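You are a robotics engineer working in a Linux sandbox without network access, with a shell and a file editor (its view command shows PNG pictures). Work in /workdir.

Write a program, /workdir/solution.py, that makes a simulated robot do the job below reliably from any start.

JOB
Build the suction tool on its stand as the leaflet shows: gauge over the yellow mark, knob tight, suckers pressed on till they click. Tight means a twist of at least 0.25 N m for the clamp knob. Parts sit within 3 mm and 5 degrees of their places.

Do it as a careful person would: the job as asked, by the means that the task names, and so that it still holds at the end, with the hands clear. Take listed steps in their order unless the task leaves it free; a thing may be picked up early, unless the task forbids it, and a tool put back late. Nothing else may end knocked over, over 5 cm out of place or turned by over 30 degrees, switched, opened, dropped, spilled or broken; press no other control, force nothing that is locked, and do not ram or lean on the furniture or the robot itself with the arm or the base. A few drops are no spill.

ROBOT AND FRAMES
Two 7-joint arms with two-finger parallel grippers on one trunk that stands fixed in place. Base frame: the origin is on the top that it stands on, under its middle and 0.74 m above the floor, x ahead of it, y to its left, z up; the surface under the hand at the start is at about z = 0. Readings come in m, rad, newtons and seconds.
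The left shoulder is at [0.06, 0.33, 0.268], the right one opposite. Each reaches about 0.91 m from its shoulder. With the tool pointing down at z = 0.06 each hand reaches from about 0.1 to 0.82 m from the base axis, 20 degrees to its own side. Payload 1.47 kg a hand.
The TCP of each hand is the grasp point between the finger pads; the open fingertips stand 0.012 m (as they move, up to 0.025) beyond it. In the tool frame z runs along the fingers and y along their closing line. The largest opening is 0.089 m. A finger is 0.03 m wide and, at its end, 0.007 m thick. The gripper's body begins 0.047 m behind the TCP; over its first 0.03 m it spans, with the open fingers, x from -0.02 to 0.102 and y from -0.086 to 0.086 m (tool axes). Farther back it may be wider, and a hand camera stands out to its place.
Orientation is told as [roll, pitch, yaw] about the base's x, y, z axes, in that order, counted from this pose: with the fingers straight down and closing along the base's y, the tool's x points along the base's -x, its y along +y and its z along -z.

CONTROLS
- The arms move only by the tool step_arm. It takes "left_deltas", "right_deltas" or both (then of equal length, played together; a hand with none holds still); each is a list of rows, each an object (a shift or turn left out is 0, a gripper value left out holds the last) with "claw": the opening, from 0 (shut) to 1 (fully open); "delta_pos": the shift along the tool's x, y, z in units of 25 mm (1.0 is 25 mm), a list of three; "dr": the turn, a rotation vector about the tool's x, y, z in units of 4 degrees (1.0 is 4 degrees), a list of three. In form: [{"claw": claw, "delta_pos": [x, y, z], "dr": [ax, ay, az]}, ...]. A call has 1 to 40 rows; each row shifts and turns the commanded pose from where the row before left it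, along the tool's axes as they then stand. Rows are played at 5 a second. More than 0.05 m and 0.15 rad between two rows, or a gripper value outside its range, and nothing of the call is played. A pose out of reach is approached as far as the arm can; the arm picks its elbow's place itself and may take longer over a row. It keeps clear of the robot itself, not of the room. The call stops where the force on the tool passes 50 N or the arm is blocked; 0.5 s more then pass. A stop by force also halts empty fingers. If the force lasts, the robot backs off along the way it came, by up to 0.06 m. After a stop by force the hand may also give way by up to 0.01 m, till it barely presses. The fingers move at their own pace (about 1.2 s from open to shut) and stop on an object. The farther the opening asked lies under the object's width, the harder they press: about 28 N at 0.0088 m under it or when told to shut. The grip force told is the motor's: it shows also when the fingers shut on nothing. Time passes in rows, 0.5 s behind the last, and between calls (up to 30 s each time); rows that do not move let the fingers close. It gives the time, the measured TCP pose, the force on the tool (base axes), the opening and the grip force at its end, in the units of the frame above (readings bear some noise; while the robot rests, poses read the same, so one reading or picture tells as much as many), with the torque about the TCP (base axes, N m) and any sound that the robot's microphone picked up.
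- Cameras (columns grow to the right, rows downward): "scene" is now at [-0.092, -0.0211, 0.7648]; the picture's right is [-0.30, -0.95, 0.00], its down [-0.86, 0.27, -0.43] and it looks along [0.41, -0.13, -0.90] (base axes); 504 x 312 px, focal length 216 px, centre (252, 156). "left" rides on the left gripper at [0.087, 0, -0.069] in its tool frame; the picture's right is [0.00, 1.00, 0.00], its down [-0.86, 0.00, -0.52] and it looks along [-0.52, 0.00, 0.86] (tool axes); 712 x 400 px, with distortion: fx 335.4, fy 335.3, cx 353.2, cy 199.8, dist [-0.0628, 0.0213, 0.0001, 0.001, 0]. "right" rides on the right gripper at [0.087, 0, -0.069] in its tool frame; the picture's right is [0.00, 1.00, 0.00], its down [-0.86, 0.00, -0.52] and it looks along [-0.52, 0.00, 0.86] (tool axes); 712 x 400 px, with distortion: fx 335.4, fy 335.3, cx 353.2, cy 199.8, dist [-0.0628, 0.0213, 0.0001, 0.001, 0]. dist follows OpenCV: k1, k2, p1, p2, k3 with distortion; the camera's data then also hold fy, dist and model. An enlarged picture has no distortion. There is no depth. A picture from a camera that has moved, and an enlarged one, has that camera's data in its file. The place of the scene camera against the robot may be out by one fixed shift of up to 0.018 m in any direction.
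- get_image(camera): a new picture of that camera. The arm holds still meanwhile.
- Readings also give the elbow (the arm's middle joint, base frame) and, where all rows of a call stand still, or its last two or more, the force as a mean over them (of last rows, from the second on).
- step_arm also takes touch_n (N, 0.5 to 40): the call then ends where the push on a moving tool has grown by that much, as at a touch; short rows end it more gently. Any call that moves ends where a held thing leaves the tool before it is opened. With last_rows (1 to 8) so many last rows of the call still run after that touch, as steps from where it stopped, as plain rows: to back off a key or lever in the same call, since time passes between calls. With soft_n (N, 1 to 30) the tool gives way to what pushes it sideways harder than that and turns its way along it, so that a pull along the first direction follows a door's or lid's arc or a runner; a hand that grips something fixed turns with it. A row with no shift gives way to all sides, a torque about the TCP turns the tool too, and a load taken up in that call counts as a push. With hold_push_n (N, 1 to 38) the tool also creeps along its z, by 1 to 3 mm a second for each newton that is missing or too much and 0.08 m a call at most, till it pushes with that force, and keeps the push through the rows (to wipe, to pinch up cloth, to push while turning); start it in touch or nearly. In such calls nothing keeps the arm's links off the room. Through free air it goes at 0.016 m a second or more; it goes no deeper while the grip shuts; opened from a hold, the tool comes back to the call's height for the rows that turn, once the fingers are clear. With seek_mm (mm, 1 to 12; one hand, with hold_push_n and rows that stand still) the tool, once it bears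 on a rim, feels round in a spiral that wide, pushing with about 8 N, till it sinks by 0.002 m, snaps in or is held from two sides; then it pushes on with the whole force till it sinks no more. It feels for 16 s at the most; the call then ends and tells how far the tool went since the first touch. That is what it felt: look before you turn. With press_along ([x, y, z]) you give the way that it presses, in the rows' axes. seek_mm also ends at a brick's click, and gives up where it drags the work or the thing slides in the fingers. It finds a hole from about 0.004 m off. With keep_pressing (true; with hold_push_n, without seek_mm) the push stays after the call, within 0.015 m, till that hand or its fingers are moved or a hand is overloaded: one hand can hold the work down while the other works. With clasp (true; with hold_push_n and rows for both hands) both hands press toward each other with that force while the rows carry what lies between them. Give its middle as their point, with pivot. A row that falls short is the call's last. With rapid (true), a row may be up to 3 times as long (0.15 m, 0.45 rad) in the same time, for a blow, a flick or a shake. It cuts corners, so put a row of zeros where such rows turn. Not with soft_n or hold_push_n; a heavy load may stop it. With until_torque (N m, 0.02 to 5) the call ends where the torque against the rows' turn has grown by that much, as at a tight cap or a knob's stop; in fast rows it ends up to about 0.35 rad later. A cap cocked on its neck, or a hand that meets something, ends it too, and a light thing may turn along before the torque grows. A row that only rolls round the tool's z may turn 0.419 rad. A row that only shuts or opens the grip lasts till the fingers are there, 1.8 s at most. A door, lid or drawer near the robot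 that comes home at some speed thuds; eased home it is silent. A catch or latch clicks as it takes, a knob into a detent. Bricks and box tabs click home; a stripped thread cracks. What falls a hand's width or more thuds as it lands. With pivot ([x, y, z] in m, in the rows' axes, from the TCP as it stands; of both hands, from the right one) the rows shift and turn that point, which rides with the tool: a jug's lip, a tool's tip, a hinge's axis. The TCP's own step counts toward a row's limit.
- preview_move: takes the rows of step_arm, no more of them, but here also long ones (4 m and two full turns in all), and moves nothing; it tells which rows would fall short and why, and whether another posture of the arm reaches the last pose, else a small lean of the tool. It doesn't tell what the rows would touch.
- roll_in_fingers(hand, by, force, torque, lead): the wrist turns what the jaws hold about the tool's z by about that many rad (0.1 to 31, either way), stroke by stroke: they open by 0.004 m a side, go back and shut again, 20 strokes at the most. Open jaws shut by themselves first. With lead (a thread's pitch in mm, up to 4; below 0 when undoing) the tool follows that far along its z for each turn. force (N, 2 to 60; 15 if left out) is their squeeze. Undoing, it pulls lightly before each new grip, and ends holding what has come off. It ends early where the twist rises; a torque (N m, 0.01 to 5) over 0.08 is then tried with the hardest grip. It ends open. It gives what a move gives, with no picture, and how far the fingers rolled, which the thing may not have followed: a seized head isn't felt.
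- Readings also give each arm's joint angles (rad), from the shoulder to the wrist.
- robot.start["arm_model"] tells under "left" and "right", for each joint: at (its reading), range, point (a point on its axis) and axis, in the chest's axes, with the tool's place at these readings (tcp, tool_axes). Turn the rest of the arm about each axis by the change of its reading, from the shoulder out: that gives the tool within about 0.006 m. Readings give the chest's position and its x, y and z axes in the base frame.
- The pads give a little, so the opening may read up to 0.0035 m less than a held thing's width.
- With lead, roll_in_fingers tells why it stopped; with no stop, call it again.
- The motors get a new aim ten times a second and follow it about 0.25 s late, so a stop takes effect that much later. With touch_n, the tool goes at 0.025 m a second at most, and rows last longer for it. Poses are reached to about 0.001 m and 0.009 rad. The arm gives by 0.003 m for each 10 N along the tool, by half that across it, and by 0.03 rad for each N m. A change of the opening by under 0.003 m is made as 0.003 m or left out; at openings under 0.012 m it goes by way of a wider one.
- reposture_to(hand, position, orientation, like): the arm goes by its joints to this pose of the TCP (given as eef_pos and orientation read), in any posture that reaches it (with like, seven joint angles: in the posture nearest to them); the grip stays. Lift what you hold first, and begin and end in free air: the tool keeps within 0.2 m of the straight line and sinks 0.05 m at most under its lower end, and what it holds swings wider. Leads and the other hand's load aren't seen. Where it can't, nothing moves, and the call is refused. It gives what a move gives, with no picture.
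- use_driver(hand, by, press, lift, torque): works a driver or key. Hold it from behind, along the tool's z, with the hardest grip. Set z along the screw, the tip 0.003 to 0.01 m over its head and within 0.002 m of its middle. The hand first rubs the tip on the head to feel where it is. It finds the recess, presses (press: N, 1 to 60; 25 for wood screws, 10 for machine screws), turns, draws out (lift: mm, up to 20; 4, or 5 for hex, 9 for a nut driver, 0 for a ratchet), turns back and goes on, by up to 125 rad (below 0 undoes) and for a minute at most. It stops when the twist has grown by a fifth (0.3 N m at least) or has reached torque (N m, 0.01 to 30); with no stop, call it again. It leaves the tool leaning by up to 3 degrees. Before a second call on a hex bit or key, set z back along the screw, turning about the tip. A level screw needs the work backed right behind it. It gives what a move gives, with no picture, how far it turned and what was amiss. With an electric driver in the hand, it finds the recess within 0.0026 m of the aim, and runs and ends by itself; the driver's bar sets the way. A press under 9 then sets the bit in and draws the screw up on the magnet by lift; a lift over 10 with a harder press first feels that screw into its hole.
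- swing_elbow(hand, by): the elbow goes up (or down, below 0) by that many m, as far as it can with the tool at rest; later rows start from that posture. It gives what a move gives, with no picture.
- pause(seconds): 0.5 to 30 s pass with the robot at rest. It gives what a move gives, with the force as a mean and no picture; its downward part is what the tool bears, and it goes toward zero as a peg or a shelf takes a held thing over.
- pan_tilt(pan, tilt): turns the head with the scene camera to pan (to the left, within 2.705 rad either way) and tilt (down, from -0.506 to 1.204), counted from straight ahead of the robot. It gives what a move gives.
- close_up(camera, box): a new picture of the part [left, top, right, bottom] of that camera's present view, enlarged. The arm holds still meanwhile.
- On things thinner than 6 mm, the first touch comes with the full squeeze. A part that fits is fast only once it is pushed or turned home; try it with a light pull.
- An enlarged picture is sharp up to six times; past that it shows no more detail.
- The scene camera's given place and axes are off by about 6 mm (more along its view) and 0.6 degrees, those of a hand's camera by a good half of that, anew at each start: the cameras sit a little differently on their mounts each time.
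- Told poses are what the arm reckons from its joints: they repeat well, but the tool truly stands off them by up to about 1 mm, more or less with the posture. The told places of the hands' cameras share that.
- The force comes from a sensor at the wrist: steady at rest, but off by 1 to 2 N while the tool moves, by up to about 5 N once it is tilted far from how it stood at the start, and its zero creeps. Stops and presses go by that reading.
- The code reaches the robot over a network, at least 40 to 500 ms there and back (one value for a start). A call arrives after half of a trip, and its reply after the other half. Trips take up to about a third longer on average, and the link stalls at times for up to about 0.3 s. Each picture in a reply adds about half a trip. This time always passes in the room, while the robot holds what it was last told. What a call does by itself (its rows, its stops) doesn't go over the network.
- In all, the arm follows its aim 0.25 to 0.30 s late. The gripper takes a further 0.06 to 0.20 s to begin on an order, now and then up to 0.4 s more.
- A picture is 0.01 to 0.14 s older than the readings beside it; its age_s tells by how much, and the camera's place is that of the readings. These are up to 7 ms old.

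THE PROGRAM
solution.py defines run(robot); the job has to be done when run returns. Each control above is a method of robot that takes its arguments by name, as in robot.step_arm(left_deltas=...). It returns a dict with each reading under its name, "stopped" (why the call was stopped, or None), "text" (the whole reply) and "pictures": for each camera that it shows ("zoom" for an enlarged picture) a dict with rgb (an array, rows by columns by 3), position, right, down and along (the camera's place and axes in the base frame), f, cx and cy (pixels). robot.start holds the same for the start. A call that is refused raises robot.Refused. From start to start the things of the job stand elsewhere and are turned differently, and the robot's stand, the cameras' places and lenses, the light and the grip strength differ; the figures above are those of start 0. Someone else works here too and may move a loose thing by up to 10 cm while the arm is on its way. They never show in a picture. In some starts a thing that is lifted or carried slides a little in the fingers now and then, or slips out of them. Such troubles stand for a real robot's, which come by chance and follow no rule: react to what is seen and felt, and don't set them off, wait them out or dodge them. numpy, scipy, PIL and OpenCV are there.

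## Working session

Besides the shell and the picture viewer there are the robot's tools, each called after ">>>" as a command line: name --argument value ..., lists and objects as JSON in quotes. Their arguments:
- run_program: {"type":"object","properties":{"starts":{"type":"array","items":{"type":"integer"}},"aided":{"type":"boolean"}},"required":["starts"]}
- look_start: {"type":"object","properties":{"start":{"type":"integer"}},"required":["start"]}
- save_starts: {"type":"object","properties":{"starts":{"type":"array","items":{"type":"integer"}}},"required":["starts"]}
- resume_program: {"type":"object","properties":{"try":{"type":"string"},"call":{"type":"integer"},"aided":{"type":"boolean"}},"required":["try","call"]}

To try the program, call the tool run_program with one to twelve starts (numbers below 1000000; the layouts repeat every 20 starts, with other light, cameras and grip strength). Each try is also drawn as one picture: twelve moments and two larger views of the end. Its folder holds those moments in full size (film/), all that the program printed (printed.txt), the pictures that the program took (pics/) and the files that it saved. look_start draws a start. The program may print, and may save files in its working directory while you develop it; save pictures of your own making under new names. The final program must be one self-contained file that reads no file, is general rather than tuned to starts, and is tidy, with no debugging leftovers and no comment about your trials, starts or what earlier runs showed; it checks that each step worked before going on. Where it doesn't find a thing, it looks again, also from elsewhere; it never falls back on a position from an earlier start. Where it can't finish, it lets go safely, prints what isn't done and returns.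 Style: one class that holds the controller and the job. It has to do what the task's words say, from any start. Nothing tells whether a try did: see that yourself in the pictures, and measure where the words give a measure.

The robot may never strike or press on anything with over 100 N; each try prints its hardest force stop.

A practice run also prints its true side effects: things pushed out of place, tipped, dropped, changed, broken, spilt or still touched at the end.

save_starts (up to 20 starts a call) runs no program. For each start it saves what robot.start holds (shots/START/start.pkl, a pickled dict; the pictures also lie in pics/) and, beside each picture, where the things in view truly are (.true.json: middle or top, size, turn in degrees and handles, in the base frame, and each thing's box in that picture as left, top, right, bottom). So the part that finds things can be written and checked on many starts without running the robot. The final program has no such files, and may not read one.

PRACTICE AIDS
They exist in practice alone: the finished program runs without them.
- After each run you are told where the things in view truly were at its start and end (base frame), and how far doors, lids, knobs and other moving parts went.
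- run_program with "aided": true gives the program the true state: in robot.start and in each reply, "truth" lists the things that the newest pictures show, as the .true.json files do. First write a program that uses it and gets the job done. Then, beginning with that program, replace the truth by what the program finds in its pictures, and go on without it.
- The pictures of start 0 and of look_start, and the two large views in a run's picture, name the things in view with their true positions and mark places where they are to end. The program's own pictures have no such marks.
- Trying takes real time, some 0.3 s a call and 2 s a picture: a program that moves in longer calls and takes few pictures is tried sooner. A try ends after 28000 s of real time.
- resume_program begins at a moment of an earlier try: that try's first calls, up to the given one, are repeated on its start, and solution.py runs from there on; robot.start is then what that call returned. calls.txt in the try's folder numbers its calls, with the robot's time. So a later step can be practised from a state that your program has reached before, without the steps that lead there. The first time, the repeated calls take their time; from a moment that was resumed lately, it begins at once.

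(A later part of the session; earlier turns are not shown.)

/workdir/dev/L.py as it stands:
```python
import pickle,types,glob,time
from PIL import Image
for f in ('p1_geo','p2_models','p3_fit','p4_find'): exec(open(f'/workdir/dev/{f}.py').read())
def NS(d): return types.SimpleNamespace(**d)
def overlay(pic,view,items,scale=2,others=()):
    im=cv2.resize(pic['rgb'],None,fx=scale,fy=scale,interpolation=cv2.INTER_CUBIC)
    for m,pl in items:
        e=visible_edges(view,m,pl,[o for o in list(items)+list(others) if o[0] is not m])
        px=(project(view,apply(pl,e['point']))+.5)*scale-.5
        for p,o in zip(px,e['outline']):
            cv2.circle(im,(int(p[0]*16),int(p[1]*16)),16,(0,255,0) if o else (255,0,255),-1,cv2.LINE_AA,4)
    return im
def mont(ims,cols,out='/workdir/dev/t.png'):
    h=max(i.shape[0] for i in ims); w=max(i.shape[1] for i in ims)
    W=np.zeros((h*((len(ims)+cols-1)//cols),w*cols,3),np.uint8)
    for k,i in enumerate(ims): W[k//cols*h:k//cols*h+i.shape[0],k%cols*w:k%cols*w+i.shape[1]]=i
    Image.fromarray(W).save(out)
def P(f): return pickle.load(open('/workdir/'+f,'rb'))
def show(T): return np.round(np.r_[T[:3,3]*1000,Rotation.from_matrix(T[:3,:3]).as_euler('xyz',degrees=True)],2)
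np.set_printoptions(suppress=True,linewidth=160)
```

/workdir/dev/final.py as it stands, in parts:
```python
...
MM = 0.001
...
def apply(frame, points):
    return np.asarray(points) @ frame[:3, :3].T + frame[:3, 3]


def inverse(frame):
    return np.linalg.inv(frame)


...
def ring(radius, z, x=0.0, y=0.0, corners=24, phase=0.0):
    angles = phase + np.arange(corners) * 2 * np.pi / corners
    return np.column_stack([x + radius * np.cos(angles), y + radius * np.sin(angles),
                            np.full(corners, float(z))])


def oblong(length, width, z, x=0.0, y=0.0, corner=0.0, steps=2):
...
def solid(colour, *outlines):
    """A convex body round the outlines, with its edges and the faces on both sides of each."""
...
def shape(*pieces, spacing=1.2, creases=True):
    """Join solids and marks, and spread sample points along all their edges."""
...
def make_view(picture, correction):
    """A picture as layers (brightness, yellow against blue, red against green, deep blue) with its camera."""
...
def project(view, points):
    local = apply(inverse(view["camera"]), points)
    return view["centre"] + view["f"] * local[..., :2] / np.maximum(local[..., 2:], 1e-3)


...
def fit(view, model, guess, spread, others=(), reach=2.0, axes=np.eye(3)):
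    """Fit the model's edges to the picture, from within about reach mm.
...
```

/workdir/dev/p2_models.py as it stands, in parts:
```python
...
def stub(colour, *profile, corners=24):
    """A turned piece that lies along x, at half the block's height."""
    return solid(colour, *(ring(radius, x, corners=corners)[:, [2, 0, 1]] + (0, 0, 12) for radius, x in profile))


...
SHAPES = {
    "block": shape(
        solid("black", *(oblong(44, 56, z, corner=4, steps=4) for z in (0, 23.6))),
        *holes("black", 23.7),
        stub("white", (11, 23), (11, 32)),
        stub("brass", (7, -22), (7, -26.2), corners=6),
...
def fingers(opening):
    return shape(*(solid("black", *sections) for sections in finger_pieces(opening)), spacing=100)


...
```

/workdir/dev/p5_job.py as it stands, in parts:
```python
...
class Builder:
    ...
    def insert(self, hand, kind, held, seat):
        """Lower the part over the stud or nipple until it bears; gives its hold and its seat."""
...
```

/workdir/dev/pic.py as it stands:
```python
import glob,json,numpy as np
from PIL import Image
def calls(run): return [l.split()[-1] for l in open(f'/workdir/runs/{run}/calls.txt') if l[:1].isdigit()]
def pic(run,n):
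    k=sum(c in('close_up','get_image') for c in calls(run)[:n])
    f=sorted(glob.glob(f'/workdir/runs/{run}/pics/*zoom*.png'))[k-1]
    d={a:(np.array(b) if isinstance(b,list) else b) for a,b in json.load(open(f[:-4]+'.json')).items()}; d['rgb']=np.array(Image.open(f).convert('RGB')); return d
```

>>> run_program --starts '[1,4,9,12]' --aided true

```text
start 1: the program ran to its end; ended at 2729 s after 1053 calls; force stops 0; side effects: none; picture: runs/025_start1/film.png
truly, at the start (base frame, m): ejector block middle [0.217, -0.048, 0.012], turned -73.0 degrees; suction frame middle [0.12, 0.143, 0.012], turned -48.0 degrees; clamp knob middle [0.434, -0.191, 0.011], turned -152.0 degrees; bellows sucker middle [0.24, -0.132, 0.015], turned -44.0 degrees; bellows sucker middle [0.488, -0.137, 0.015], turned -150.0 degrees; bellows sucker middle [0.21, -0.183, 0.015], turned 172.0 degrees; bellows sucker middle [0.514, -0.247, 0.015], turned 10.0 degrees; leaflet middle [0.5, 0.064, 0.133], turned -40.0 degrees
truly, at the end (base frame, m): ejector block middle [0.35, -0.075, 0.062], turned 134.0 degrees; suction frame middle [0.347, -0.078, 0.086], turned 135.0 degrees; clamp knob middle [0.347, -0.078, 0.095], turned -161.0 degrees; bellows sucker middle [0.281, -0.06, 0.103], turned -71.0 degrees; bellows sucker middle [0.413, -0.095, 0.103], turned -150.0 degrees; bellows sucker middle [-0.049, -0.111, 0.014], turned -133.0 degrees; bellows sucker middle [0.365, -0.143, 0.103], turned -138.0 degrees
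Setback: dev drop.
Setback: dev drop.
Setback: dev drop.
Setback: no hand can get at the knob.
Setback: dev drop.
Setback: dev drop.
Setback: there is no clear way for the sucker.
Setback: dev drop.
Setback: there is no clear way for the sucker.
Setback: the sucker is not where it was seen.
Setback: no hand can get at the sucker.
Setback: no hand can get at the sucker.
Setback: no hand can get at the sucker.
Setback: no hand can get at the sucker.
Setback: no hand can get at the sucker.
Setback: no hand can get at the sucker.
Setback: no hand can get at the sucker.
Setback: no hand can get at the sucker.
Setback: no hand can get at the sucker.
Setback: no hand can get at the sucker.
Setback: no hand can get at the sucker.
Giving up: the sucker could not be fitted. Not fitted: sucker.

start 4: the program ran to its end; ended at 541 s after 233 calls; force stops 0; side effects: none; picture: runs/025_start4/film.png
truly, at the start (base frame, m): ejector block middle [0.18, 0.001, 0.012], turned -79.0 degrees; suction frame middle [0.272, 0.079, 0.012], turned -40.0 degrees; clamp knob middle [0.395, -0.178, 0.011], turned -176.0 degrees; bellows sucker middle [0.584, -0.278, 0.015], turned 127.0 degrees; bellows sucker middle [0.468, -0.216, 0.015], turned -47.0 degrees; bellows sucker middle [0.616, -0.176, 0.015], turned 43.0 degrees; bellows sucker middle [0.243, -0.187, 0.015], turned -22.0 degrees; leaflet middle [0.506, 0.082, 0.133], turned -45.0 degrees
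truly, at the end (base frame, m): ejector block middle [0.349, -0.075, 0.062], turned -45.0 degrees; suction frame middle [0.365, 0.014, 0.017], turned -42.0 degrees; clamp knob middle [0.395, -0.178, 0.011], turned -176.0 degrees; bellows sucker middle [0.584, -0.278, 0.015], turned 127.0 degrees; bellows sucker middle [0.468, -0.216, 0.015], turned -47.0 degrees; bellows sucker middle [0.616, -0.176, 0.015], turned 43.0 degrees; bellows sucker middle [0.243, -0.187, 0.015], turned -22.0 degrees
Setback: the part is not between the fingers.
Setback: dev drop.
Setback: no hand can get at the frame.
Setback: no hand can get at the frame.
Setback: no hand can get at the frame.
Setback: no hand can get at the frame.
Setback: no hand can get at the frame.
Setback: no hand can get at the frame.
Setback: no hand can get at the frame.
Setback: no hand can get at the frame.
Setback: no hand can get at the frame.
Setback: no hand can get at the frame.
Setback: no hand can get at the frame.
Giving up: the frame could not be fitted. Not fitted: frame, knob, sucker, sucker, sucker, sucker.

start 9: the program ran to its end; ended at 910 s after 330 calls; force stops 0; side effects: none; picture: runs/025_start9/film.png
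truly, at the start (base frame, m): ejector block middle [0.237, -0.125, 0.012], turned 37.0 degrees; suction frame middle [0.118, 0.076, 0.012], turned 125.0 degrees; clamp knob middle [0.261, -0.266, 0.011], turned -7.0 degrees; bellows sucker middle [0.442, -0.182, 0.015], turned 109.0 degrees; bellows sucker middle [0.597, -0.318, 0.015], turned -64.0 degrees; bellows sucker middle [0.425, -0.376, 0.015], turned -83.0 degrees; bellows sucker middle [0.361, -0.268, 0.015], turned -81.0 degrees; leaflet middle [0.512, 0.067, 0.133], turned -42.0 degrees
truly, at the end (base frame, m): ejector block middle [0.385, -0.11, 0.062], turned -45.0 degrees; suction frame middle [0.382, -0.113, 0.086], turned 135.0 degrees; clamp knob middle [0.226, -0.143, 0.015], turned -170.0 degrees; bellows sucker middle [0.309, -0.436, 0.015], turned 79.0 degrees; bellows sucker middle [0.597, -0.318, 0.015], turned -64.0 degrees; bellows sucker middle [0.425, -0.376, 0.015], turned -83.0 degrees; bellows sucker middle [0.361, -0.268, 0.015], turned -81.0 degrees
Setback: dev drop.
Setback: dev drop.
Setback: dev drop.
Setback: the knob is not where it was seen.
Setback: the knob is not where it was seen.
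Setback: the knob is not where it was seen.
Setback: the knob is not where it was seen.
Setback: the knob is not where it was seen.
Setback: the knob is not where it was seen.
Setback: the knob is not where it was seen.
Setback: the knob is not where it was seen.
Setback: the knob is not where it was seen.
Setback: the knob is not where it was seen.
Giving up: the knob could not be fitted. Not fitted: knob, sucker, sucker, sucker, sucker.

start 12: the program ran to its end; ended at 1468 s after 619 calls; force stops 0; side effects: none; picture: runs/025_start12/film.png
truly, at the start (base frame, m): ejector block middle [0.195, -0.154, 0.012], turned -129.0 degrees; suction frame middle [0.152, 0.098, 0.012], turned -123.0 degrees; clamp knob middle [0.476, -0.284, 0.011], turned -50.0 degrees; bellows sucker middle [0.594, -0.299, 0.015], turned -140.0 degrees; bellows sucker middle [0.45, -0.169, 0.015], turned -17.0 degrees; bellows sucker middle [0.551, -0.36, 0.015], turned -2.0 degrees; bellows sucker middle [0.365, -0.369, 0.015], turned 0.0 degrees; leaflet middle [0.506, 0.011, 0.133], turned -45.0 degrees
truly, at the end (base frame, m): ejector block middle [0.349, -0.146, 0.062], turned 135.0 degrees; suction frame middle [0.346, -0.148, 0.086], turned 135.0 degrees; clamp knob middle [0.347, -0.148, 0.095], turned -62.0 degrees; bellows sucker middle [0.364, -0.214, 0.103], turned -157.0 degrees; bellows sucker middle [0.28, -0.131, 0.103], turned 27.0 degrees; bellows sucker middle [0.253, -0.172, 0.014], turned -155.0 degrees; bellows sucker middle [0.328, -0.083, 0.103], turned -149.0 degrees
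Setback: dev drop.
Setback: dev drop.
Setback: dev drop.
Setback: dev drop.
Setback: dev drop.
Setback: dev drop.
Setback: no hand can get at the sucker.
Setback: the sucker is not where it was seen.
Setback: no hand can get at the sucker.
Setback: no hand can get at the sucker.
Setback: no hand can get at the sucker.
Setback: no hand can get at the sucker.
Setback: no hand can get at the sucker.
Setback: no hand can get at the sucker.
Setback: no hand can get at the sucker.
Setback: no hand can get at the sucker.
Setback: no hand can get at the sucker.
Setback: no hand can get at the sucker.
Setback: no hand can get at the sucker.
Setback: no hand can get at the sucker.
Giving up: the sucker could not be fitted. Not fitted: sucker.
```

```bash
cd /workdir && for s in 1 4 9 12; do echo == $s; grep -E "^DROP|note_parts|^!! work|<< next_move" runs/025_start$s/log.txt | sed -E 's/ +/ /g; s/ ODD.*//; s/ cpu.*//' | awk '/^DROP /{p=1;n=0} p&&n<9{print;n++}' | grep -v "dev drop" | sed -E 's/<< next_move \((\w+),(\w+),(\[[^]]*\]),\[[^]]*\],/MOVE \1 \3 > /' | cut -c1-150; done
```

```text
== 1
DROP block [5.6 -9.6 112.1 0.4 0.1 -2.6]
DROPPED at [30.0, -170.0, 12.0] [0.205, 0.021, 0.012] tilt 180
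<< note_parts pic67 right su(489,-136,0) su(241,-141,0) bl(202,19,0) kn(435,-191,0) su(210,-183,0) su(517,-247,0) fr(116,142,0)
MOVE right [201.6 19.0 25.6 180.0 0.0 36.1] > [346.8 -77.3 50.0 0.0 0.0 -134.8])
<< note_parts pic100 None kn(436,-191,0) su(517,-247,0) su(210,-184,0) su(241,-141,0) su(489,-136,0) fr(116,142,0)
MOVE right [116.4 142.4 25.4 180.0 0.0 -47.6] > [346.8 -77.3 74.0 0.0 0.0 45.2])
DROP frame [0.1 -38.3 111.7 0.0 -0.3 179.3]
DROPPED at [-6.0, -78.0, 52.0] [0.296, -0.018, 0.052] tilt 38
<< note_parts pic121 right su(241,-141,0) su(210,-183,0) kn(436,-191,0) su(517,-247,0) su(489,-136,0) fr(303,-26,41)
MOVE right [292.8 -14.2 64.6 179.6 27.5 129.5] > [372.8 -448.5 0.0 0.0 0.0 75.2])
<< note_parts pic139 right fr(374,-449,0) su(241,-141,0) su(210,-183,0) kn(436,-191,0) su(517,-247,0) su(489,-136,0)
MOVE right [373.7 -449.0 25.4 180.0 0.0 -14.7] > [346.8 -77.3 74.0 0.0 0.0 45.2])
<< note_parts pic171 None kn(436,-191,0) su(517,-247,0) su(489,-136,0) su(241,-141,0) su(210,-184,0)
MOVE right [435.7 -191.4 29.9 180.0 0.0 -4.3] > [346.8 -77.3 84.0 0.0 0.0 120.2])
DROP knob [4.9 39.7 111.0 0.0 0.2 -114.8]
DROPPED at [6.0, 43.0, 95.0] [0.373, -0.112, 0.095] tilt 0
<< note_parts pic192 right su(241,-141,0) su(209,-183,0) kn(335,-127,90) su(517,-247,0) su(489,-136,0)
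MOVE left [241.1 -141.2 34.7 -180.0 0.0 -119.9] > [222.6 46.0 0.0 0.0 0.0 75.2])
<< note_parts pic213 left su(224,45,0) su(209,-183,0) kn(335,-127,90) su(517,-247,0) su(489,-136,0)
!! work_on no hand can get at the knob
<< note_parts pic221 None su(517,-247,0) su(210,-184,0) su(489,-136,0) su(222,45,0)
<< note_parts pic224 right su(229,35,84) su(210,-183,0) su(517,-247,0) su(489,-136,0) kn(373,-112,2)
DROP sucker [15.4 -66.8 126.6 -0.1 0.2 9.6]
DROPPED at [15.0, -67.0, 99.0] [0.289, -0.041, 0.099] tilt 0
<< note_parts pic283 right su(489,-137,0) su(261,-69,0) su(210,-183,0) su(517,-247,0)
MOVE right [489.0 -136.6 34.7 180.0 0.0 0.3] > [413.0 -95.1 88.0 0.0 0.0 -179.8])
<< note_parts pic321 None su(517,-247,0) su(210,-184,0) su(261,-69,0)
MOVE right [517.2 -247.1 34.7 180.0 0.0 15.0] > [365.1 -143.3 88.0 0.0 0.0 -149.8])
DROP sucker [30.5 84.2 111.0 0.1 0.0 -16.7]
DROPPED at [15.0, -67.0, 99.0] [0.289, -0.041, 0.099] tilt 0
DROPPED at [80.0, 186.0, 14.0] [0.422, -0.265, 0.014] tilt 84
<< note_parts pic340 right su(435,-273,84) su(209,-183,0) su(261,-69,0)
MOVE right [412.7 -258.5 30.4 180.0 28.6 147.3] > [545.5 -274.6 0.0 0.0 0.0 -164.8])
<< note_parts pic358 right su(546,-274,0) su(209,-183,0) su(261,-69,0)
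MOVE right [546.2 -274.0 34.7 180.0 0.0 0.2] > [365.1 -143.3 88.0 0.0 0.0 -149.8])
!! work_on there is no clear way for the sucker
DROP sucker [68.6 -41.6 111.3 0.0 0.1 -97.6]
DROPPED at [15.0, -67.0, 99.0] [0.289, -0.041, 0.099] tilt 0
DROPPED at [234.0, -233.0, 14.0] [0.017, -0.079, 0.014] tilt 84
<< note_parts pic445 left su(24,-89,84) su(261,-69,0)
MOVE right [17.4 -76.3 30.2 180.0 12.9 -63.7] > [524.2 -236.5 12.1 0.0 84.0 -104.8])
!! work_on there is no clear way for the sucker
<< note_parts pic465 right su(261,-69,0)
<< note_parts pic473 None su(261,-69,0)
== 4
DROP frame [-3.6 -8.7 111.3 0.1 0.1 -179.4]
DROPPED at [-78.0, -52.0, 17.0] [0.365, 0.014, 0.017] tilt 4
<< note_parts pic120 left su(244,-187,0) fr(365,17,0) kn(396,-180,0) su(593,-284,0) su(625,-179,0) su(472,-220,0)
!! work_on no hand can get at the frame
<< note_parts pic128 None kn(396,-180,0) su(593,-284,0) su(241,-189,0) su(625,-179,0) su(472,-220,0)
<< note_parts pic131 right fr(364,15,0) kn(396,-180,0) su(593,-284,0) su(241,-189,0) su(625,-179,0) su(472,-220,0)
!! work_on no hand can get at the frame
<< note_parts pic139 None kn(396,-180,0) su(593,-284,0) su(241,-189,0) su(625,-179,0) su(472,-220,0)
== 9
DROP block [26.3 -21.7 111.0 -0.2 0.0 20.1]
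DROPPED at [135.0, -45.0, 12.0] [0.254, -0.178, 0.012] tilt 0
<< note_parts pic67 left su(442,-183,0) kn(257,-268,0) su(422,-377,0) su(596,-319,0) su(359,-269,0) fr(114,78,0)
<< note_parts pic75 None kn(257,-268,0) su(422,-377,0) su(596,-319,0) su(359,-269,0) bl(249,-182,0) su(440,-183,0) fr(114,78,0)
MOVE left [249.1 -182.2 25.6 -180.0 0.0 -129.7] > [381.9 -113.6 50.0 0.0 0.0 -135.0])
<< note_parts pic109 None kn(257,-268,0) su(422,-377,0) su(596,-319,0) su(359,-269,0) su(440,-183,0) fr(114,78,0)
MOVE right [113.8 77.6 25.4 180.0 0.0 124.9] > [381.2 -113.7 74.0 0.0 0.0 -134.8])
DROP frame [4.4 -34.6 110.5 -0.1 0.2 -0.9]
DROPPED at [8.0, -118.0, 16.0] [0.292, -0.036, 0.016] tilt 3
<< note_parts pic130 right su(361,-270,0) su(441,-182,0) su(599,-318,0) kn(260,-268,0) su(441,-399,84)
<< note_parts pic138 None kn(257,-268,0) su(422,-377,0) su(596,-319,0) su(359,-269,0) su(440,-183,0) fr(295,-37,0)
MOVE right [295.3 -36.5 25.4 180.0 0.0 143.0] > [381.2 -113.7 74.0 0.0 0.0 -134.8])
<< note_parts pic173 None kn(257,-268,0) su(596,-319,0) su(422,-377,0) su(359,-269,0) su(433,-175,72)
MOVE left [257.3 -267.6 29.9 -180.0 0.0 -91.0] > [381.9 -113.6 84.0 0.0 0.0 -150.0])
DROP knob [26.8 4.5 111.6 -0.2 0.1 -19.6]
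DROPPED at [146.0, -102.0, 15.0] [0.206, -0.146, 0.015] tilt 42
<< note_parts pic192 left kn(225,-145,0) su(596,-319,0) su(422,-377,0) su(359,-269,0) su(433,-175,72)
MOVE left [224.7 -144.6 29.9 -180.0 0.0 -104.0] > [381.9 -113.6 84.0 0.0 0.0 -165.0])
!! work_on the knob is not where it was seen
<< note_parts pic199 left su(443,-182,0) kn(228,-140,180) su(596,-319,0) su(422,-377,0) su(359,-269,0)
MOVE right [223.7 -131.1 29.3 180.0 41.5 116.4] > [373.0 -519.6 20.9 90.0 -0.0 135.2])
!! work_on the knob is not where it was seen
== 12
DROP block [49.4 -49.4 110.9 0.1 0.4 -37.9]
DROPPED at [-35.0, -136.0, 12.0] [0.275, -0.028, 0.012] tilt 180
<< note_parts pic67 left bl(271,-30,0) kn(478,-285,0) su(366,-372,0) su(555,-362,0) su(599,-301,0) su(452,-170,0) fr(148,100,0)
MOVE right [271.0 -30.0 25.6 180.0 0.0 33.2] > [346.4 -148.5 50.0 0.0 0.0 -134.8])
<< note_parts pic105 None kn(478,-285,0) su(366,-372,0) su(555,-362,0) su(599,-301,0) su(452,-170,0) fr(148,100,0)
MOVE right [147.7 100.0 25.4 180.0 0.0 56.9] > [346.4 -148.5 74.0 0.0 0.0 45.2])
DROP frame [-2.3 -15.9 110.4 0.3 -0.2 -174.2]
DROPPED at [-51.0, -81.0, 18.0] [0.325, -0.055, 0.018] tilt 7
<< note_parts pic125 right kn(478,-285,0) su(366,-372,0) su(555,-362,0) su(599,-301,0) su(452,-170,0) fr(325,-56,7)
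MOVE right [324.7 -53.2 31.1 172.6 0.1 7.3] > [346.4 -148.5 74.0 0.0 0.0 45.2])
<< note_parts pic155 None kn(478,-285,0) su(366,-372,0) su(555,-362,0) su(599,-301,0) su(453,-171,0)
MOVE right [478.1 -284.9 29.9 180.0 0.0 -5.5] > [346.4 -148.5 84.0 0.0 0.0 120.2])
DROP knob [1.1 45.5 111.5 -0.1 0.2 -113.4]
DROPPED at [-6.0, 36.0, 95.0] [0.376, -0.17, 0.095] tilt 0
<< note_parts pic175 right su(366,-370,0) su(555,-362,0) su(599,-301,0) su(453,-171,0)
<< note_parts pic183 None su(366,-372,0) su(555,-362,0) su(599,-301,0) su(472,-168,72)
<< note_parts pic186 right su(366,-372,0) su(555,-362,0) su(599,-301,0) su(472,-168,72) kn(376,-170,1)
MOVE left [367.4 -164.8 113.1 -178.6 -40.7 -32.4] > [173.3 -173.9 0.0 0.0 0.0 15.2])
<< note_parts pic206 left kn(174,-174,0) su(366,-372,0) su(555,-362,0) su(599,-301,0) su(472,-168,72)
MOVE left [173.7 -174.0 29.9 180.0 0.0 -75.0] > [345.8 -148.5 84.0 0.0 0.0 29.9])
DROP sucker [33.7 58.9 106.3 -0.1 0.0 -29.7]
DROPPED at [31.0, 54.0, 112.0] [0.363, -0.209, 0.112] tilt 7
<< note_parts pic267 right su(555,-362,0) su(599,-301,0) su(453,-171,0) su(353,-209,96)
MOVE right [599.0 -301.1 34.7 180.0 0.0 45.0] > [364.6 -214.4 88.0 0.0 0.0 -149.6])
<< note_parts pic311 None su(555,-362,0) su(295,-337,84) su(453,-171,0)
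MOVE right [555.3 -362.2 34.7 180.0 0.0 0.0] > [280.7 -131.5 88.0 0.0 0.0 -134.6])
DROP sucker [28.2 18.9 140.5 0.3 -0.3 -10.1]
DROPPED at [82.0, -50.0, 14.0] [0.253, -0.172, 0.014] tilt 84
DROPPED at [178.0, 86.0, 14.0] [0.282, -0.336, 0.014] tilt 84
<< note_parts pic330 right su(256,-186,84) su(296,-337,84) su(453,-171,0)
MOVE right [452.8 -170.6 34.7 180.0 0.0 -15.0] > [280.7 -131.5 88.0 0.0 0.0 -149.6])
<< note_parts pic372 None su(295,-337,84) su(255,-186,84)
MOVE right [280.7 -337.4 30.2 180.0 12.9 2.1] > [523.9 -307.6 12.1 0.0 84.0 -104.8])
<< note_parts pic389 right su(526,-308,84) su(255,-186,84)
DROP sucker [-34.4 -58.7 106.4 0.2 -0.3 0.3]
DROPPED at [82.0, -50.0, 14.0] [0.253, -0.172, 0.014] tilt 84
DROPPED at [-38.0, -56.0, 107.0] [0.334, -0.082, 0.107] tilt 28
<< note_parts pic427 right su(265,-171,72) su(323,-112,4)
!! work_on no hand can get at the sucker
<< note_parts pic435 None su(255,-186,84) su(395,-91,0)
MOVE right [395.2 -91.4 34.7 180.0 0.0 45.0] > [328.5 -83.1 88.0 0.0 0.0 -134.6])
!! work_on the sucker is not where it was seen
```

```bash
cd /workdir && grep -E "fit block" runs/025_start1/log.txt | cut -c1-100 | head -20; cat > dev/t.py <<'E'
exec(open('/workdir/dev/L.py').read())
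import sys; sys.path.insert(0,'dev')
from pic import pic
R=P('runs/025_start1/rec.pkl'); ns=sorted({r['n'] for r in R if r['name']=='block' and r['where']=='sight'}); print(ns)
def br(n): return np.clip(pic('025_start1',n)['rgb'].astype(float)**.7*255**.3*1.2,0,255).astype(np.uint8)
mont([br(n) for n in (ns[1],ns[2],ns[4],ns[5])],2)
E
python3 dev/t.py
```

```text
      fit block pic52 [213.2 -48.5 -0.1 -0.1 -0.1 -163.2] d=[0.4, -0.5, -0.1] share 0.80
      fit block pic54 [213.1 -48.4 -0.2 -0.1 -0.2 -163.3] d=[0.0, 0.3, -0.2] share 0.78
      fit block pic57 [212.9 -48.6 -0.0 -0.1 -0.1 -163.2] d=[-0.5, 0.4, -0.0] share 0.76
      fit block pic70 [201.7 18.9 -0.1 -0.0 -0.3 -143.8] d=[-0.8, -0.8, -0.1] share 0.68
      fit block pic72 [201.4 18.9 -0.1 -0.0 -0.3 -143.8] d=[-1.0, -0.8, -0.1] share 0.69
      fit block pic77 [201.2 18.7 0.0 -0.0 -0.3 -143.7] d=[-0.6, -0.6, 0.0] share 0.68
      fit block pic82 [345.5 -78.6 105.6 -0.1 -2.9 -134.5] d=[-0.9, -0.7, -1.1] share 0.63
      fit block pic82 [345.5 -78.6 105.6 -0.1 -2.9 -134.5] d=[-1.3, -1.1, -1.1] share 0.63
      fit block pic92 [346.6 -77.5 50.6 0.0 -2.8 -134.6] d=[-0.8, -0.9, 0.6] share 0.72
[52, 54, 57, 70, 72, 77]
```

View /workdir/dev/t.png

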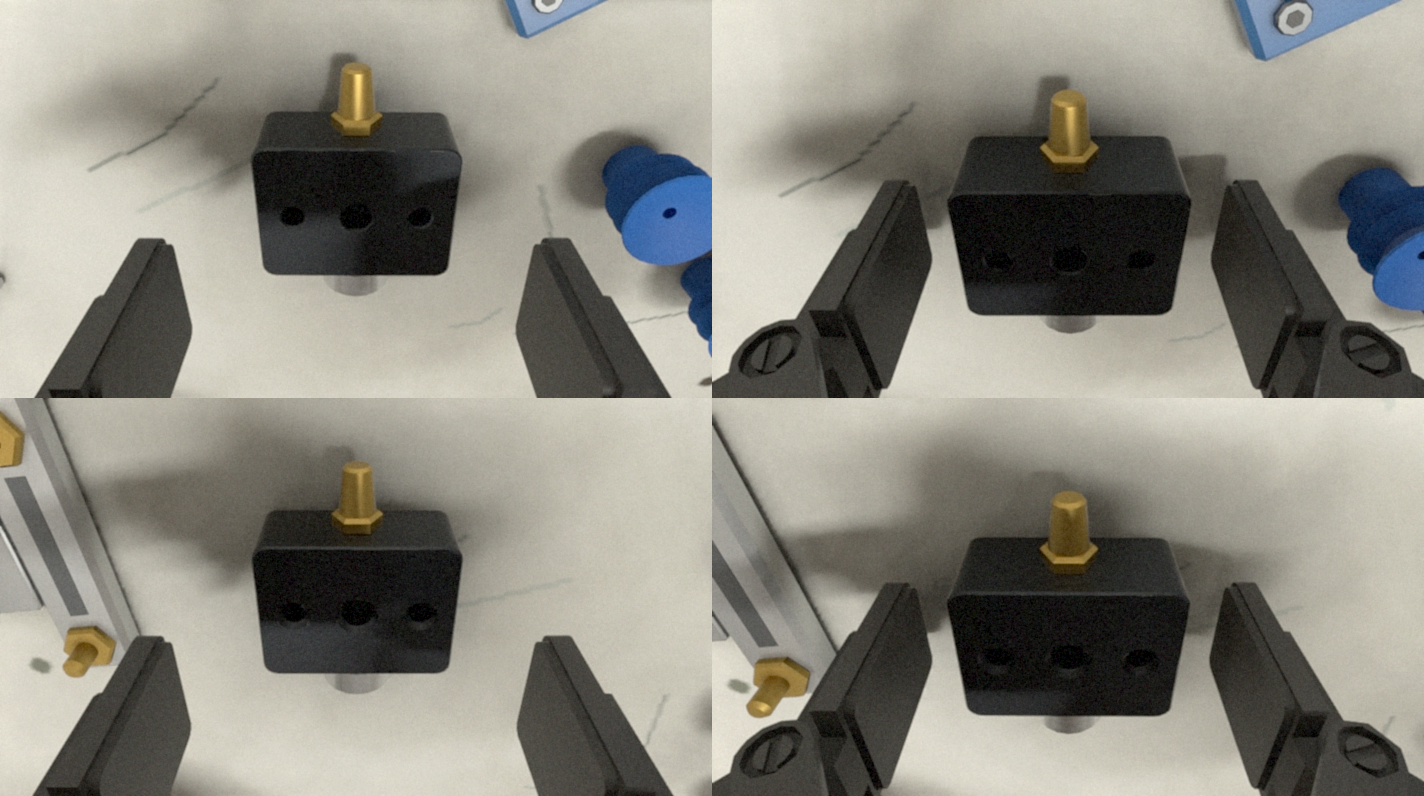

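```bash
cd /workdir && cat > dev/t.py <<'E'
exec(open('/workdir/dev/L.py').read())
import sys; sys.path.insert(0,'dev')
from pic import pic
B=SHAPES['block']
body=shape(solid("black", *(oblong(44, 56, z, corner=4, steps=4) for z in (0, 23.6))))
noz=shape(stub("brass", (7, -22), (7, -26.2), corners=6),stub("brass", (5, -26.2), (3.7, -39.9)))
gauge=shape(stub("white", (11, 23), (11, 32)))
for run in sorted(glob.glob('runs/02[2345]_*')):
    run=run[5:]
    try: R=P(f'runs/{run}/rec.pkl')
    except: continue
    seen=set()
    for r in R:
        if r['name']!='block' or r['where'] not in('sight','in_hand') or r['n'] in seen or r['share']<.45: continue
        seen.add(r['n'])
        v=make_view(pic(run,r['n']),np.eye(4)); v['camera']=r['camera']; F=(fingers(r['width']),r['tool'])
        t=[t for t in r['truth'] or [] if 'block' in t['name']]
        pb,sb=fit(v,body,r['place'],(2,2,1,.3,.3,3) if r['where']=='sight' else (2,2,2,1,1,3),[F,(noz,r['place']),(gauge,r['place'])],1.0)
        out=[]
        for m in (noz,gauge):
            p,s=fit(v,m,pb,(0,0.5,3,0,0,0),[F,(body,pb)],1.5,pb[:3,:3]); out+=[(inverse(pb)@p)[2,3]*1000,s]
        eye=apply(inverse(pb),v['camera'][:3,3])*1000
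        print(run,r['n'],r['where'][:2],t[0]['tilt'] if t else '?',eye.round(),f'{r["share"]:.2f} body {sb:.2f}',np.round(out,2))
E
python3 dev/t.py
```

```text
022_start1 52 si 0 [-83.  -1. 191.] 0.80 body 0.92 [-0.62  0.76 -0.15  0.02]
022_start1 54 si 0 [-85.  -1. 141.] 0.79 body 0.94 [-1.66  0.78 -0.24  0.  ]
022_start1 59 si 0 [-85.   1. 101.] 0.74 body 0.94 [-0.45  0.7  -0.04  0.  ]
022_start1 64 in 0 [-85.   1. 102.] 0.68 body 0.87 [-1.19  0.69 -0.06  0.01]
022_start1 70 in 0 [-85.   1. 102.] 0.68 body 0.87 [-1.18  0.73  0.05  0.03]
022_start4 52 si 0 [-79.  -5. 185.] 0.80 body 0.93 [-0.36  0.74 -0.33  0.  ]
022_start4 54 si 0 [-84.  -1. 135.] 0.79 body 0.94 [-0.5   0.8   0.02  0.  ]
022_start4 59 si 0 [-84.  -1.  95.] 0.80 body 0.95 [-1.28  0.77  0.05  0.  ]
022_start4 64 in 1 [-83.   0.  95.] 0.67 body 0.90 [-0.17  0.7  -0.02  0.  ]
023_start0 52 si 0 [-83.   4. 186.] 0.84 body 0.94 [-2.52  0.77 -1.03  0.78]
023_start0 54 si 0 [-84.  -0. 135.] 0.82 body 0.93 [-0.7   0.75 -0.57  0.86]
023_start0 57 si 0 [-84.  -1.  94.] 0.81 body 0.93 [-0.58  0.71 -0.46  0.92]
023_start0 62 in 0 [-83.   1.  95.] 0.61 body 0.83 [-0.35  0.73  0.05  0.  ]
023_start2 52 si 0 [-87.   5. 192.] 0.80 body 0.94 [-0.63  0.72 -0.07  0.  ]
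023_start2 54 si 0 [-88.   3. 141.] 0.81 body 0.94 [-1.98  0.77 -0.13  0.  ]
023_start2 57 si 0 [-88.   2. 101.] 0.81 body 0.95 [-0.26  0.72 -0.64  0.04]
023_start2 62 in 0 [-88.   2. 104.] 0.67 body 0.88 [-0.06  0.62 -0.02  0.  ]
023_start3 52 si 0 [-159.    1.  124.] 0.83 body 0.95 [-0.26  0.67 -0.13  0.05]
023_start3 54 si 0 [-137.   -2.   79.] 0.83 body 0.93 [-0.34  0.66 -0.41  0.49]
023_start3 58 si 0 [-115.   -0.   43.] 0.82 body 0.88 [-0.68  0.76 -0.    0.  ]
023_start3 76 si 0 [-91.   0. 181.] 0.82 body 0.93 [-0.62  0.74 -1.23  0.21]
023_start3 78 si 0 [-90.  -1. 132.] 0.82 body 0.95 [-0.37  0.83 -0.7   0.1 ]
023_start3 83 si 0 [-90.  -1.  92.] 0.81 body 0.95 [-0.2   0.8   0.06  0.  ]
023_start3 88 in 1 [-90.  -0.  93.] 0.71 body 0.90 [-1.    0.63 -1.63  0.03]
023_start5 52 si 0 [ 92.  -0. 194.] 0.89 body 0.96 [-0.69  0.86  0.21  0.8 ]
023_start5 54 si 0 [ 93.   1. 142.] 0.92 body 0.96 [-0.4   0.83  0.21  0.89]
023_start5 59 si 0 [ 92.   1. 102.] 0.90 body 0.96 [-0.37  0.77  0.09  0.88]
023_start5 64 in 0 [ 91.   0. 102.] 0.85 body 0.90 [-0.35  0.95  0.31  0.89]
023_start6 56 si 0 [163.  -2. 130.] 0.94 body 0.97 [0.   0.   0.53 0.87]
023_start6 58 si 0 [139.  -2.  86.] 0.92 body 0.97 [0.   0.   0.45 0.87]
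023_start6 63 si 0 [119.  -3.  50.] 0.88 body 0.88 [ 0.    0.   -0.32  0.8 ]
023_start6 81 si 0 [ 87.  -1. 190.] 0.92 body 0.94 [-0.55  0.87  0.13  0.91]
023_start6 83 si 0 [ 89.  -2. 141.] 0.93 body 0.96 [-0.38  0.85  0.15  0.92]
023_start6 88 si 0 [ 89.  -1. 100.] 0.90 body 0.96 [-0.38  0.81  0.12  0.86]
023_start6 106 si 0 [-89.   2. 189.] 0.86 body 0.96 [-2.1   0.81 -1.25  0.68]
023_start6 108 si 0 [-89.   1. 140.] 0.86 body 0.95 [-1.79  0.77 -0.83  0.72]
023_start6 111 si 0 [-89.   2.  99.] 0.83 body 0.94 [-0.04  0.85 -0.66  0.38]
023_start6 116 in 0 [-91.   1.  97.] 0.72 body 0.90 [-0.66  0.62 -0.42  0.13]
023_start7 52 si 0 [ 84.   8. 184.] 0.91 body 0.91 [-0.49  0.87 -0.    0.91]
023_start7 54 si 0 [ 86.   0. 133.] 0.92 body 0.95 [-0.39  0.83  0.25  0.89]
023_start7 59 si 0 [86. -1. 93.] 0.89 body 0.95 [-0.4   0.75  0.17  0.85]
023_start7 65 in 0 [86. -1. 94.] 0.84 body 0.87 [-0.41  0.94  0.28  0.84]
024_start0 52 si 0 [-83.  -1. 186.] 0.85 body 0.95 [-0.46  0.77 -0.86  0.77]
024_start0 61 si 0 [-84.  -1. 185.] 0.82 body 0.93 [-2.65  0.79 -0.94  0.66]
024_start0 63 si 0 [-83.  -0. 135.] 0.81 body 0.93 [-1.76  0.79 -0.61  0.66]
024_start0 68 si 0 [-84.   0.  94.] 0.79 body 0.93 [-0.4   0.74 -0.54  0.6 ]
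024_start0 73 in 0 [-83.  -1.  95.] 0.60 body 0.83 [-1.14  0.68  0.05  0.  ]
024_start2 52 si 0 [ 87.   1. 191.] 0.92 body 0.95 [-0.76  0.85  0.26  0.84]
024_start2 54 si 0 [ 89.  -2. 141.] 0.91 body 0.96 [-0.47  0.83  0.2   0.87]
024_start2 59 si 0 [ 88.  -3. 100.] 0.90 body 0.94 [-0.31  0.79 -0.05  0.87]
024_start2 64 in 0 [ 87.  -3. 101.] 0.85 body 0.86 [-0.38  0.95  0.33  0.9 ]
024_start3 52 si 0 [-158.    0.  124.] 0.83 body 0.95 [-0.22  0.67 -0.1   0.06]
024_start3 54 si 0 [-135.   -2.   79.] 0.83 body 0.94 [-0.36  0.78 -0.43  0.49]
024_start3 57 si 0 [-116.   -1.   44.] 0.81 body 0.90 [-0.2   0.75  0.    0.  ]
024_start3 67 si 0 [-91.  -1. 181.] 0.82 body 0.92 [-0.69  0.71 -1.23  0.33]
024_start3 69 si 0 [-90.  -1. 132.] 0.82 body 0.93 [-0.52  0.77 -0.7   0.22]
024_start3 74 si 0 [-89.   1.  92.] 0.81 body 0.94 [-0.24  0.66 -0.35  0.05]
024_start3 79 in 1 [-89.  -0.  91.] 0.68 body 0.89 [0.01 0.72 0.13 0.01]
024_start6 56 si 0 [161.  -1. 131.] 0.94 body 0.96 [0.   0.   0.55 0.87]
024_start6 58 si 0 [138.  -2.  87.] 0.92 body 0.97 [0.   0.   0.47 0.85]
024_start6 61 si 0 [119.  -2.  52.] 0.89 body 0.90 [-0.    0.    0.02  0.85]
024_start6 72 si 0 [-88.   3. 190.] 0.83 body 0.96 [-0.41  0.8  -0.38  0.02]
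024_start6 74 si 0 [-90.   1. 140.] 0.83 body 0.96 [-0.08  0.84 -0.89  0.3 ]
024_start6 79 si 0 [-90.   2. 100.] 0.83 body 0.94 [ 0.04  0.8  -0.7   0.51]
024_start6 84 in 0 [-92.   2.  98.] 0.71 body 0.91 [-0.64  0.59 -1.16  0.03]
025_start1 52 si 0 [-83.  -1. 192.] 0.80 body 0.92 [-0.14  0.81 -0.15  0.01]
025_start1 54 si 0 [-84.  -1. 142.] 0.78 body 0.94 [-0.49  0.82 -0.17  0.  ]
025_start1 57 si 0 [-86.   1. 101.] 0.76 body 0.94 [-1.39  0.73  0.05  0.  ]
025_start1 70 si 180 [-84.   1. 191.] 0.68 body 0.91 [ 0.84  0.76 -0.09  0.01]
025_start1 72 si 180 [-84.  -1. 141.] 0.69 body 0.93 [-1.7   0.74 -0.2   0.  ]
025_start1 77 si 180 [-85.   1. 101.] 0.68 body 0.94 [-1.16  0.74  0.01  0.  ]
025_start1 82 in 180 [-82.  -0. 104.] 0.63 body 0.09 [0.06 0.   0.28 0.51]
025_start12 52 si 0 [-85.   3. 187.] 0.82 body 0.95 [-2.48  0.79 -0.18  0.01]
025_start12 54 si 0 [-87.   2. 137.] 0.81 body 0.96 [-0.4   0.75 -0.11  0.01]
025_start12 57 si 0 [-89.   3.  96.] 0.81 body 0.96 [-0.08  0.84 -0.67  0.09]
025_start12 74 si 180 [-83.   4. 187.] 0.69 body 0.90 [ 0.82  0.65 -0.26  0.02]
025_start12 76 si 180 [-83.   3. 139.] 0.71 body 0.92 [-1.57  0.72 -0.13  0.  ]
025_start12 81 si 180 [-82.   3.  98.] 0.68 body 0.94 [-1.24  0.7   0.09  0.02]
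025_start12 86 in 179 [-82.   3.  99.] 0.65 body 0.86 [-0.55  0.7  -0.05  0.  ]
025_start4 52 si 0 [-79.  -5. 186.] 0.80 body 0.94 [-0.1   0.76 -0.32  0.  ]
025_start4 54 si 0 [-85.  -0. 135.] 0.80 body 0.94 [-1.55  0.8  -0.35  0.  ]
025_start4 59 si 0 [-84.  -1.  95.] 0.80 body 0.95 [-0.41  0.75  0.05  0.  ]
025_start4 70 si 0 [-83.  -1. 185.] 0.81 body 0.94 [-2.49  0.73 -0.17  0.02]
025_start4 72 si 0 [-85.  -1. 135.] 0.80 body 0.94 [-0.2   0.73 -0.17  0.02]
025_start4 75 si 0 [-83.   0.  95.] 0.78 body 0.94 [-0.23  0.68  0.01  0.  ]
025_start4 80 in 0 [-83.   0.  95.] 0.69 body 0.88 [-0.28  0.68  0.02  0.  ]
025_start9 52 si 0 [ 84.  -3. 184.] 0.93 body 0.96 [-0.68  0.85  0.2   0.86]
025_start9 54 si 0 [ 85.  -1. 133.] 0.93 body 0.97 [-0.37  0.84  0.23  0.87]
025_start9 57 si 0 [84. -1. 93.] 0.91 body 0.96 [-0.39  0.79  0.08  0.88]
025_start9 79 si 0 [ 87.  -2. 184.] 0.91 body 0.95 [-0.57  0.86  0.3   0.86]
025_start9 81 si 0 [ 86.  -1. 134.] 0.91 body 0.95 [-0.49  0.84  0.25  0.87]
025_start9 86 si 0 [85. -1. 93.] 0.90 body 0.93 [-0.37  0.77  0.18  0.89]
025_start9 91 in 1 [83. -2. 97.] 0.84 body 0.87 [-0.47  0.72  0.28  0.88]
```

```bash
cd /workdir && cat > dev/t.py <<'E'
exec(open('/workdir/dev/L.py').read())
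import sys; sys.path.insert(0,'dev')
from pic import pic
ims=[]
for run,n in (('025_start1',52),('025_start1',70),('025_start1',54),('025_start1',72),('025_start12',52),('025_start12',74),('025_start12',54),('025_start12',76)):
    r=[r for r in P(f'runs/{run}/rec.pkl') if r['n']==n][0]; p=pic(run,n); v=make_view(p,np.eye(4)); v['camera']=r['camera']
    X,Y=np.meshgrid(np.linspace(-52,30,330),np.linspace(-32,32,260),indexing='ij')
    px=project(v,apply(r['place'],np.stack([X,Y,X*0+23.6],-1)*MM)).astype(np.float32)
    im=cv2.remap(cv2.GaussianBlur(p['rgb'].astype(np.float32),(0,0),1),px,None,cv2.INTER_CUBIC)
    ims.append(np.clip(np.log1p(np.maximum(im,0)/4)*70,0,255).astype(np.uint8))
mont(ims[0::2]+ims[1::2],4)
E
python3 dev/t.py
```

```text
(no output)
```

View /workdir/dev/t.png

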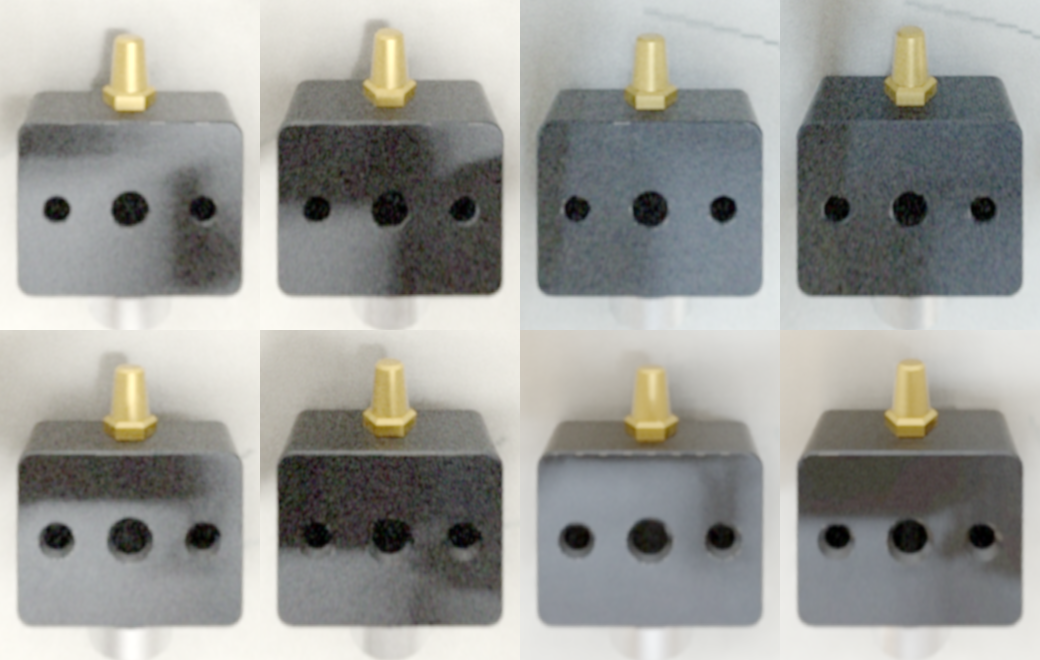

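```bash
cd /workdir && cat > dev/t.py <<'E'
exec(open('/workdir/dev/L.py').read())
import sys; sys.path.insert(0,'dev')
from pic import pic
def measure(view,place,ds):
    out=[]
    for d in ds:
        pts=np.vstack([ring(r+d,23.7,y=y,corners=48) for r,y in ((3.45,-18),(4.65,0),(3.45,18))])*MM
        out.append(cv2.remap(view['layers'],project(view,apply(place,pts))[None].astype(np.float32),None,cv2.INTER_LINEAR)[0,:,0])
    return np.array(out)
body=shape(solid("black", *(oblong(44, 56, z, corner=4, steps=4) for z in (0, 23.6))))
rows=[]
for run in sorted(glob.glob('runs/02[2345]_*')):
    run=run[5:]
    try: R=P(f'runs/{run}/rec.pkl')
    except: continue
    seen=set()
    for r in R:
        if r['name']!='block' or r['where'] not in('sight',) or r['n'] in seen or r['share']<.45: continue
        seen.add(r['n'])
        v=make_view(pic(run,r['n']),np.eye(4)); v['camera']=r['camera']
        t=[t for t in r['truth'] or [] if 'block' in t['name']]
        eye=apply(inverse(r['place']),v['camera'][:3,3])*1000
        m=measure(v,r['place'],[-2,0.5,0.9,2.2,2.8])
        core,inner,outer=m[0].mean(),m[1:3].mean(0),m[3:].mean(0)
        rows.append((t[0]['tilt'],round(eye[2]/45),(inner.mean()-core)/(outer.mean()-core),np.median((inner-core)/np.maximum(outer-core,1)),outer.mean()-core,run,r['n']))
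for z in (1,2,3,4):
    for t in (0,180):
        print(z,t,' '.join(f'{a:.2f}/{b:.2f}({c:.0f})' for tt,zz,a,b,c,*_ in sorted(rows,key=lambda r:r[2]) if tt==t and zz==z))
E
python3 dev/t.py
```

```text
1 0 0.85/0.82(38) 0.86/0.84(37) 0.86/0.87(35) 0.90/0.92(34)
1 180 
2 0 0.89/0.95(18) 0.89/0.91(6) 0.90/0.93(11) 0.91/0.97(36) 0.91/0.93(33) 0.92/0.94(16) 0.92/0.95(16) 0.92/0.91(32) 0.92/0.98(19) 0.92/0.95(10) 0.93/0.95(15) 0.94/0.94(9) 0.96/0.96(29) 0.96/0.96(28) 0.99/1.00(8) 1.01/1.00(5) 1.02/1.00(8) 1.03/1.04(7) 1.04/1.02(11) 1.06/1.02(5) 1.15/1.09(3) 1.16/1.07(3) 1.17/1.08(8)
2 180 0.95/0.68(4) 1.01/0.95(6)
3 0 0.92/0.93(26) 0.92/0.93(16) 0.92/0.92(26) 0.93/0.93(14) 0.94/0.96(10) 0.94/0.95(21) 0.96/0.96(29) 0.96/0.96(29) 0.96/0.99(16) 0.97/0.97(9) 0.98/0.98(16) 1.00/1.00(15) 1.01/1.01(9) 1.02/0.98(10) 1.03/1.01(9) 1.04/1.02(9) 1.07/1.02(7) 1.08/1.07(5) 1.08/1.08(5) 1.08/1.04(7) 1.16/1.10(7) 1.16/1.11(10) 1.27/1.16(7)
3 180 0.75/0.77(15) 0.79/0.69(9)
4 0 0.92/0.93(36) 0.92/0.92(40) 0.95/0.94(29) 0.96/0.96(28) 0.96/0.95(22) 0.96/0.97(10) 0.98/0.98(21) 0.98/0.98(17) 0.99/0.98(15) 1.00/0.99(16) 1.00/1.00(14) 1.00/0.98(16) 1.01/0.99(17) 1.02/1.01(16) 1.03/1.02(9) 1.04/1.02(6) 1.06/1.04(6) 1.12/1.07(5) 1.14/1.06(6) 1.16/1.09(8)
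4 180 0.41/0.38(32) 0.46/0.47(26)
```

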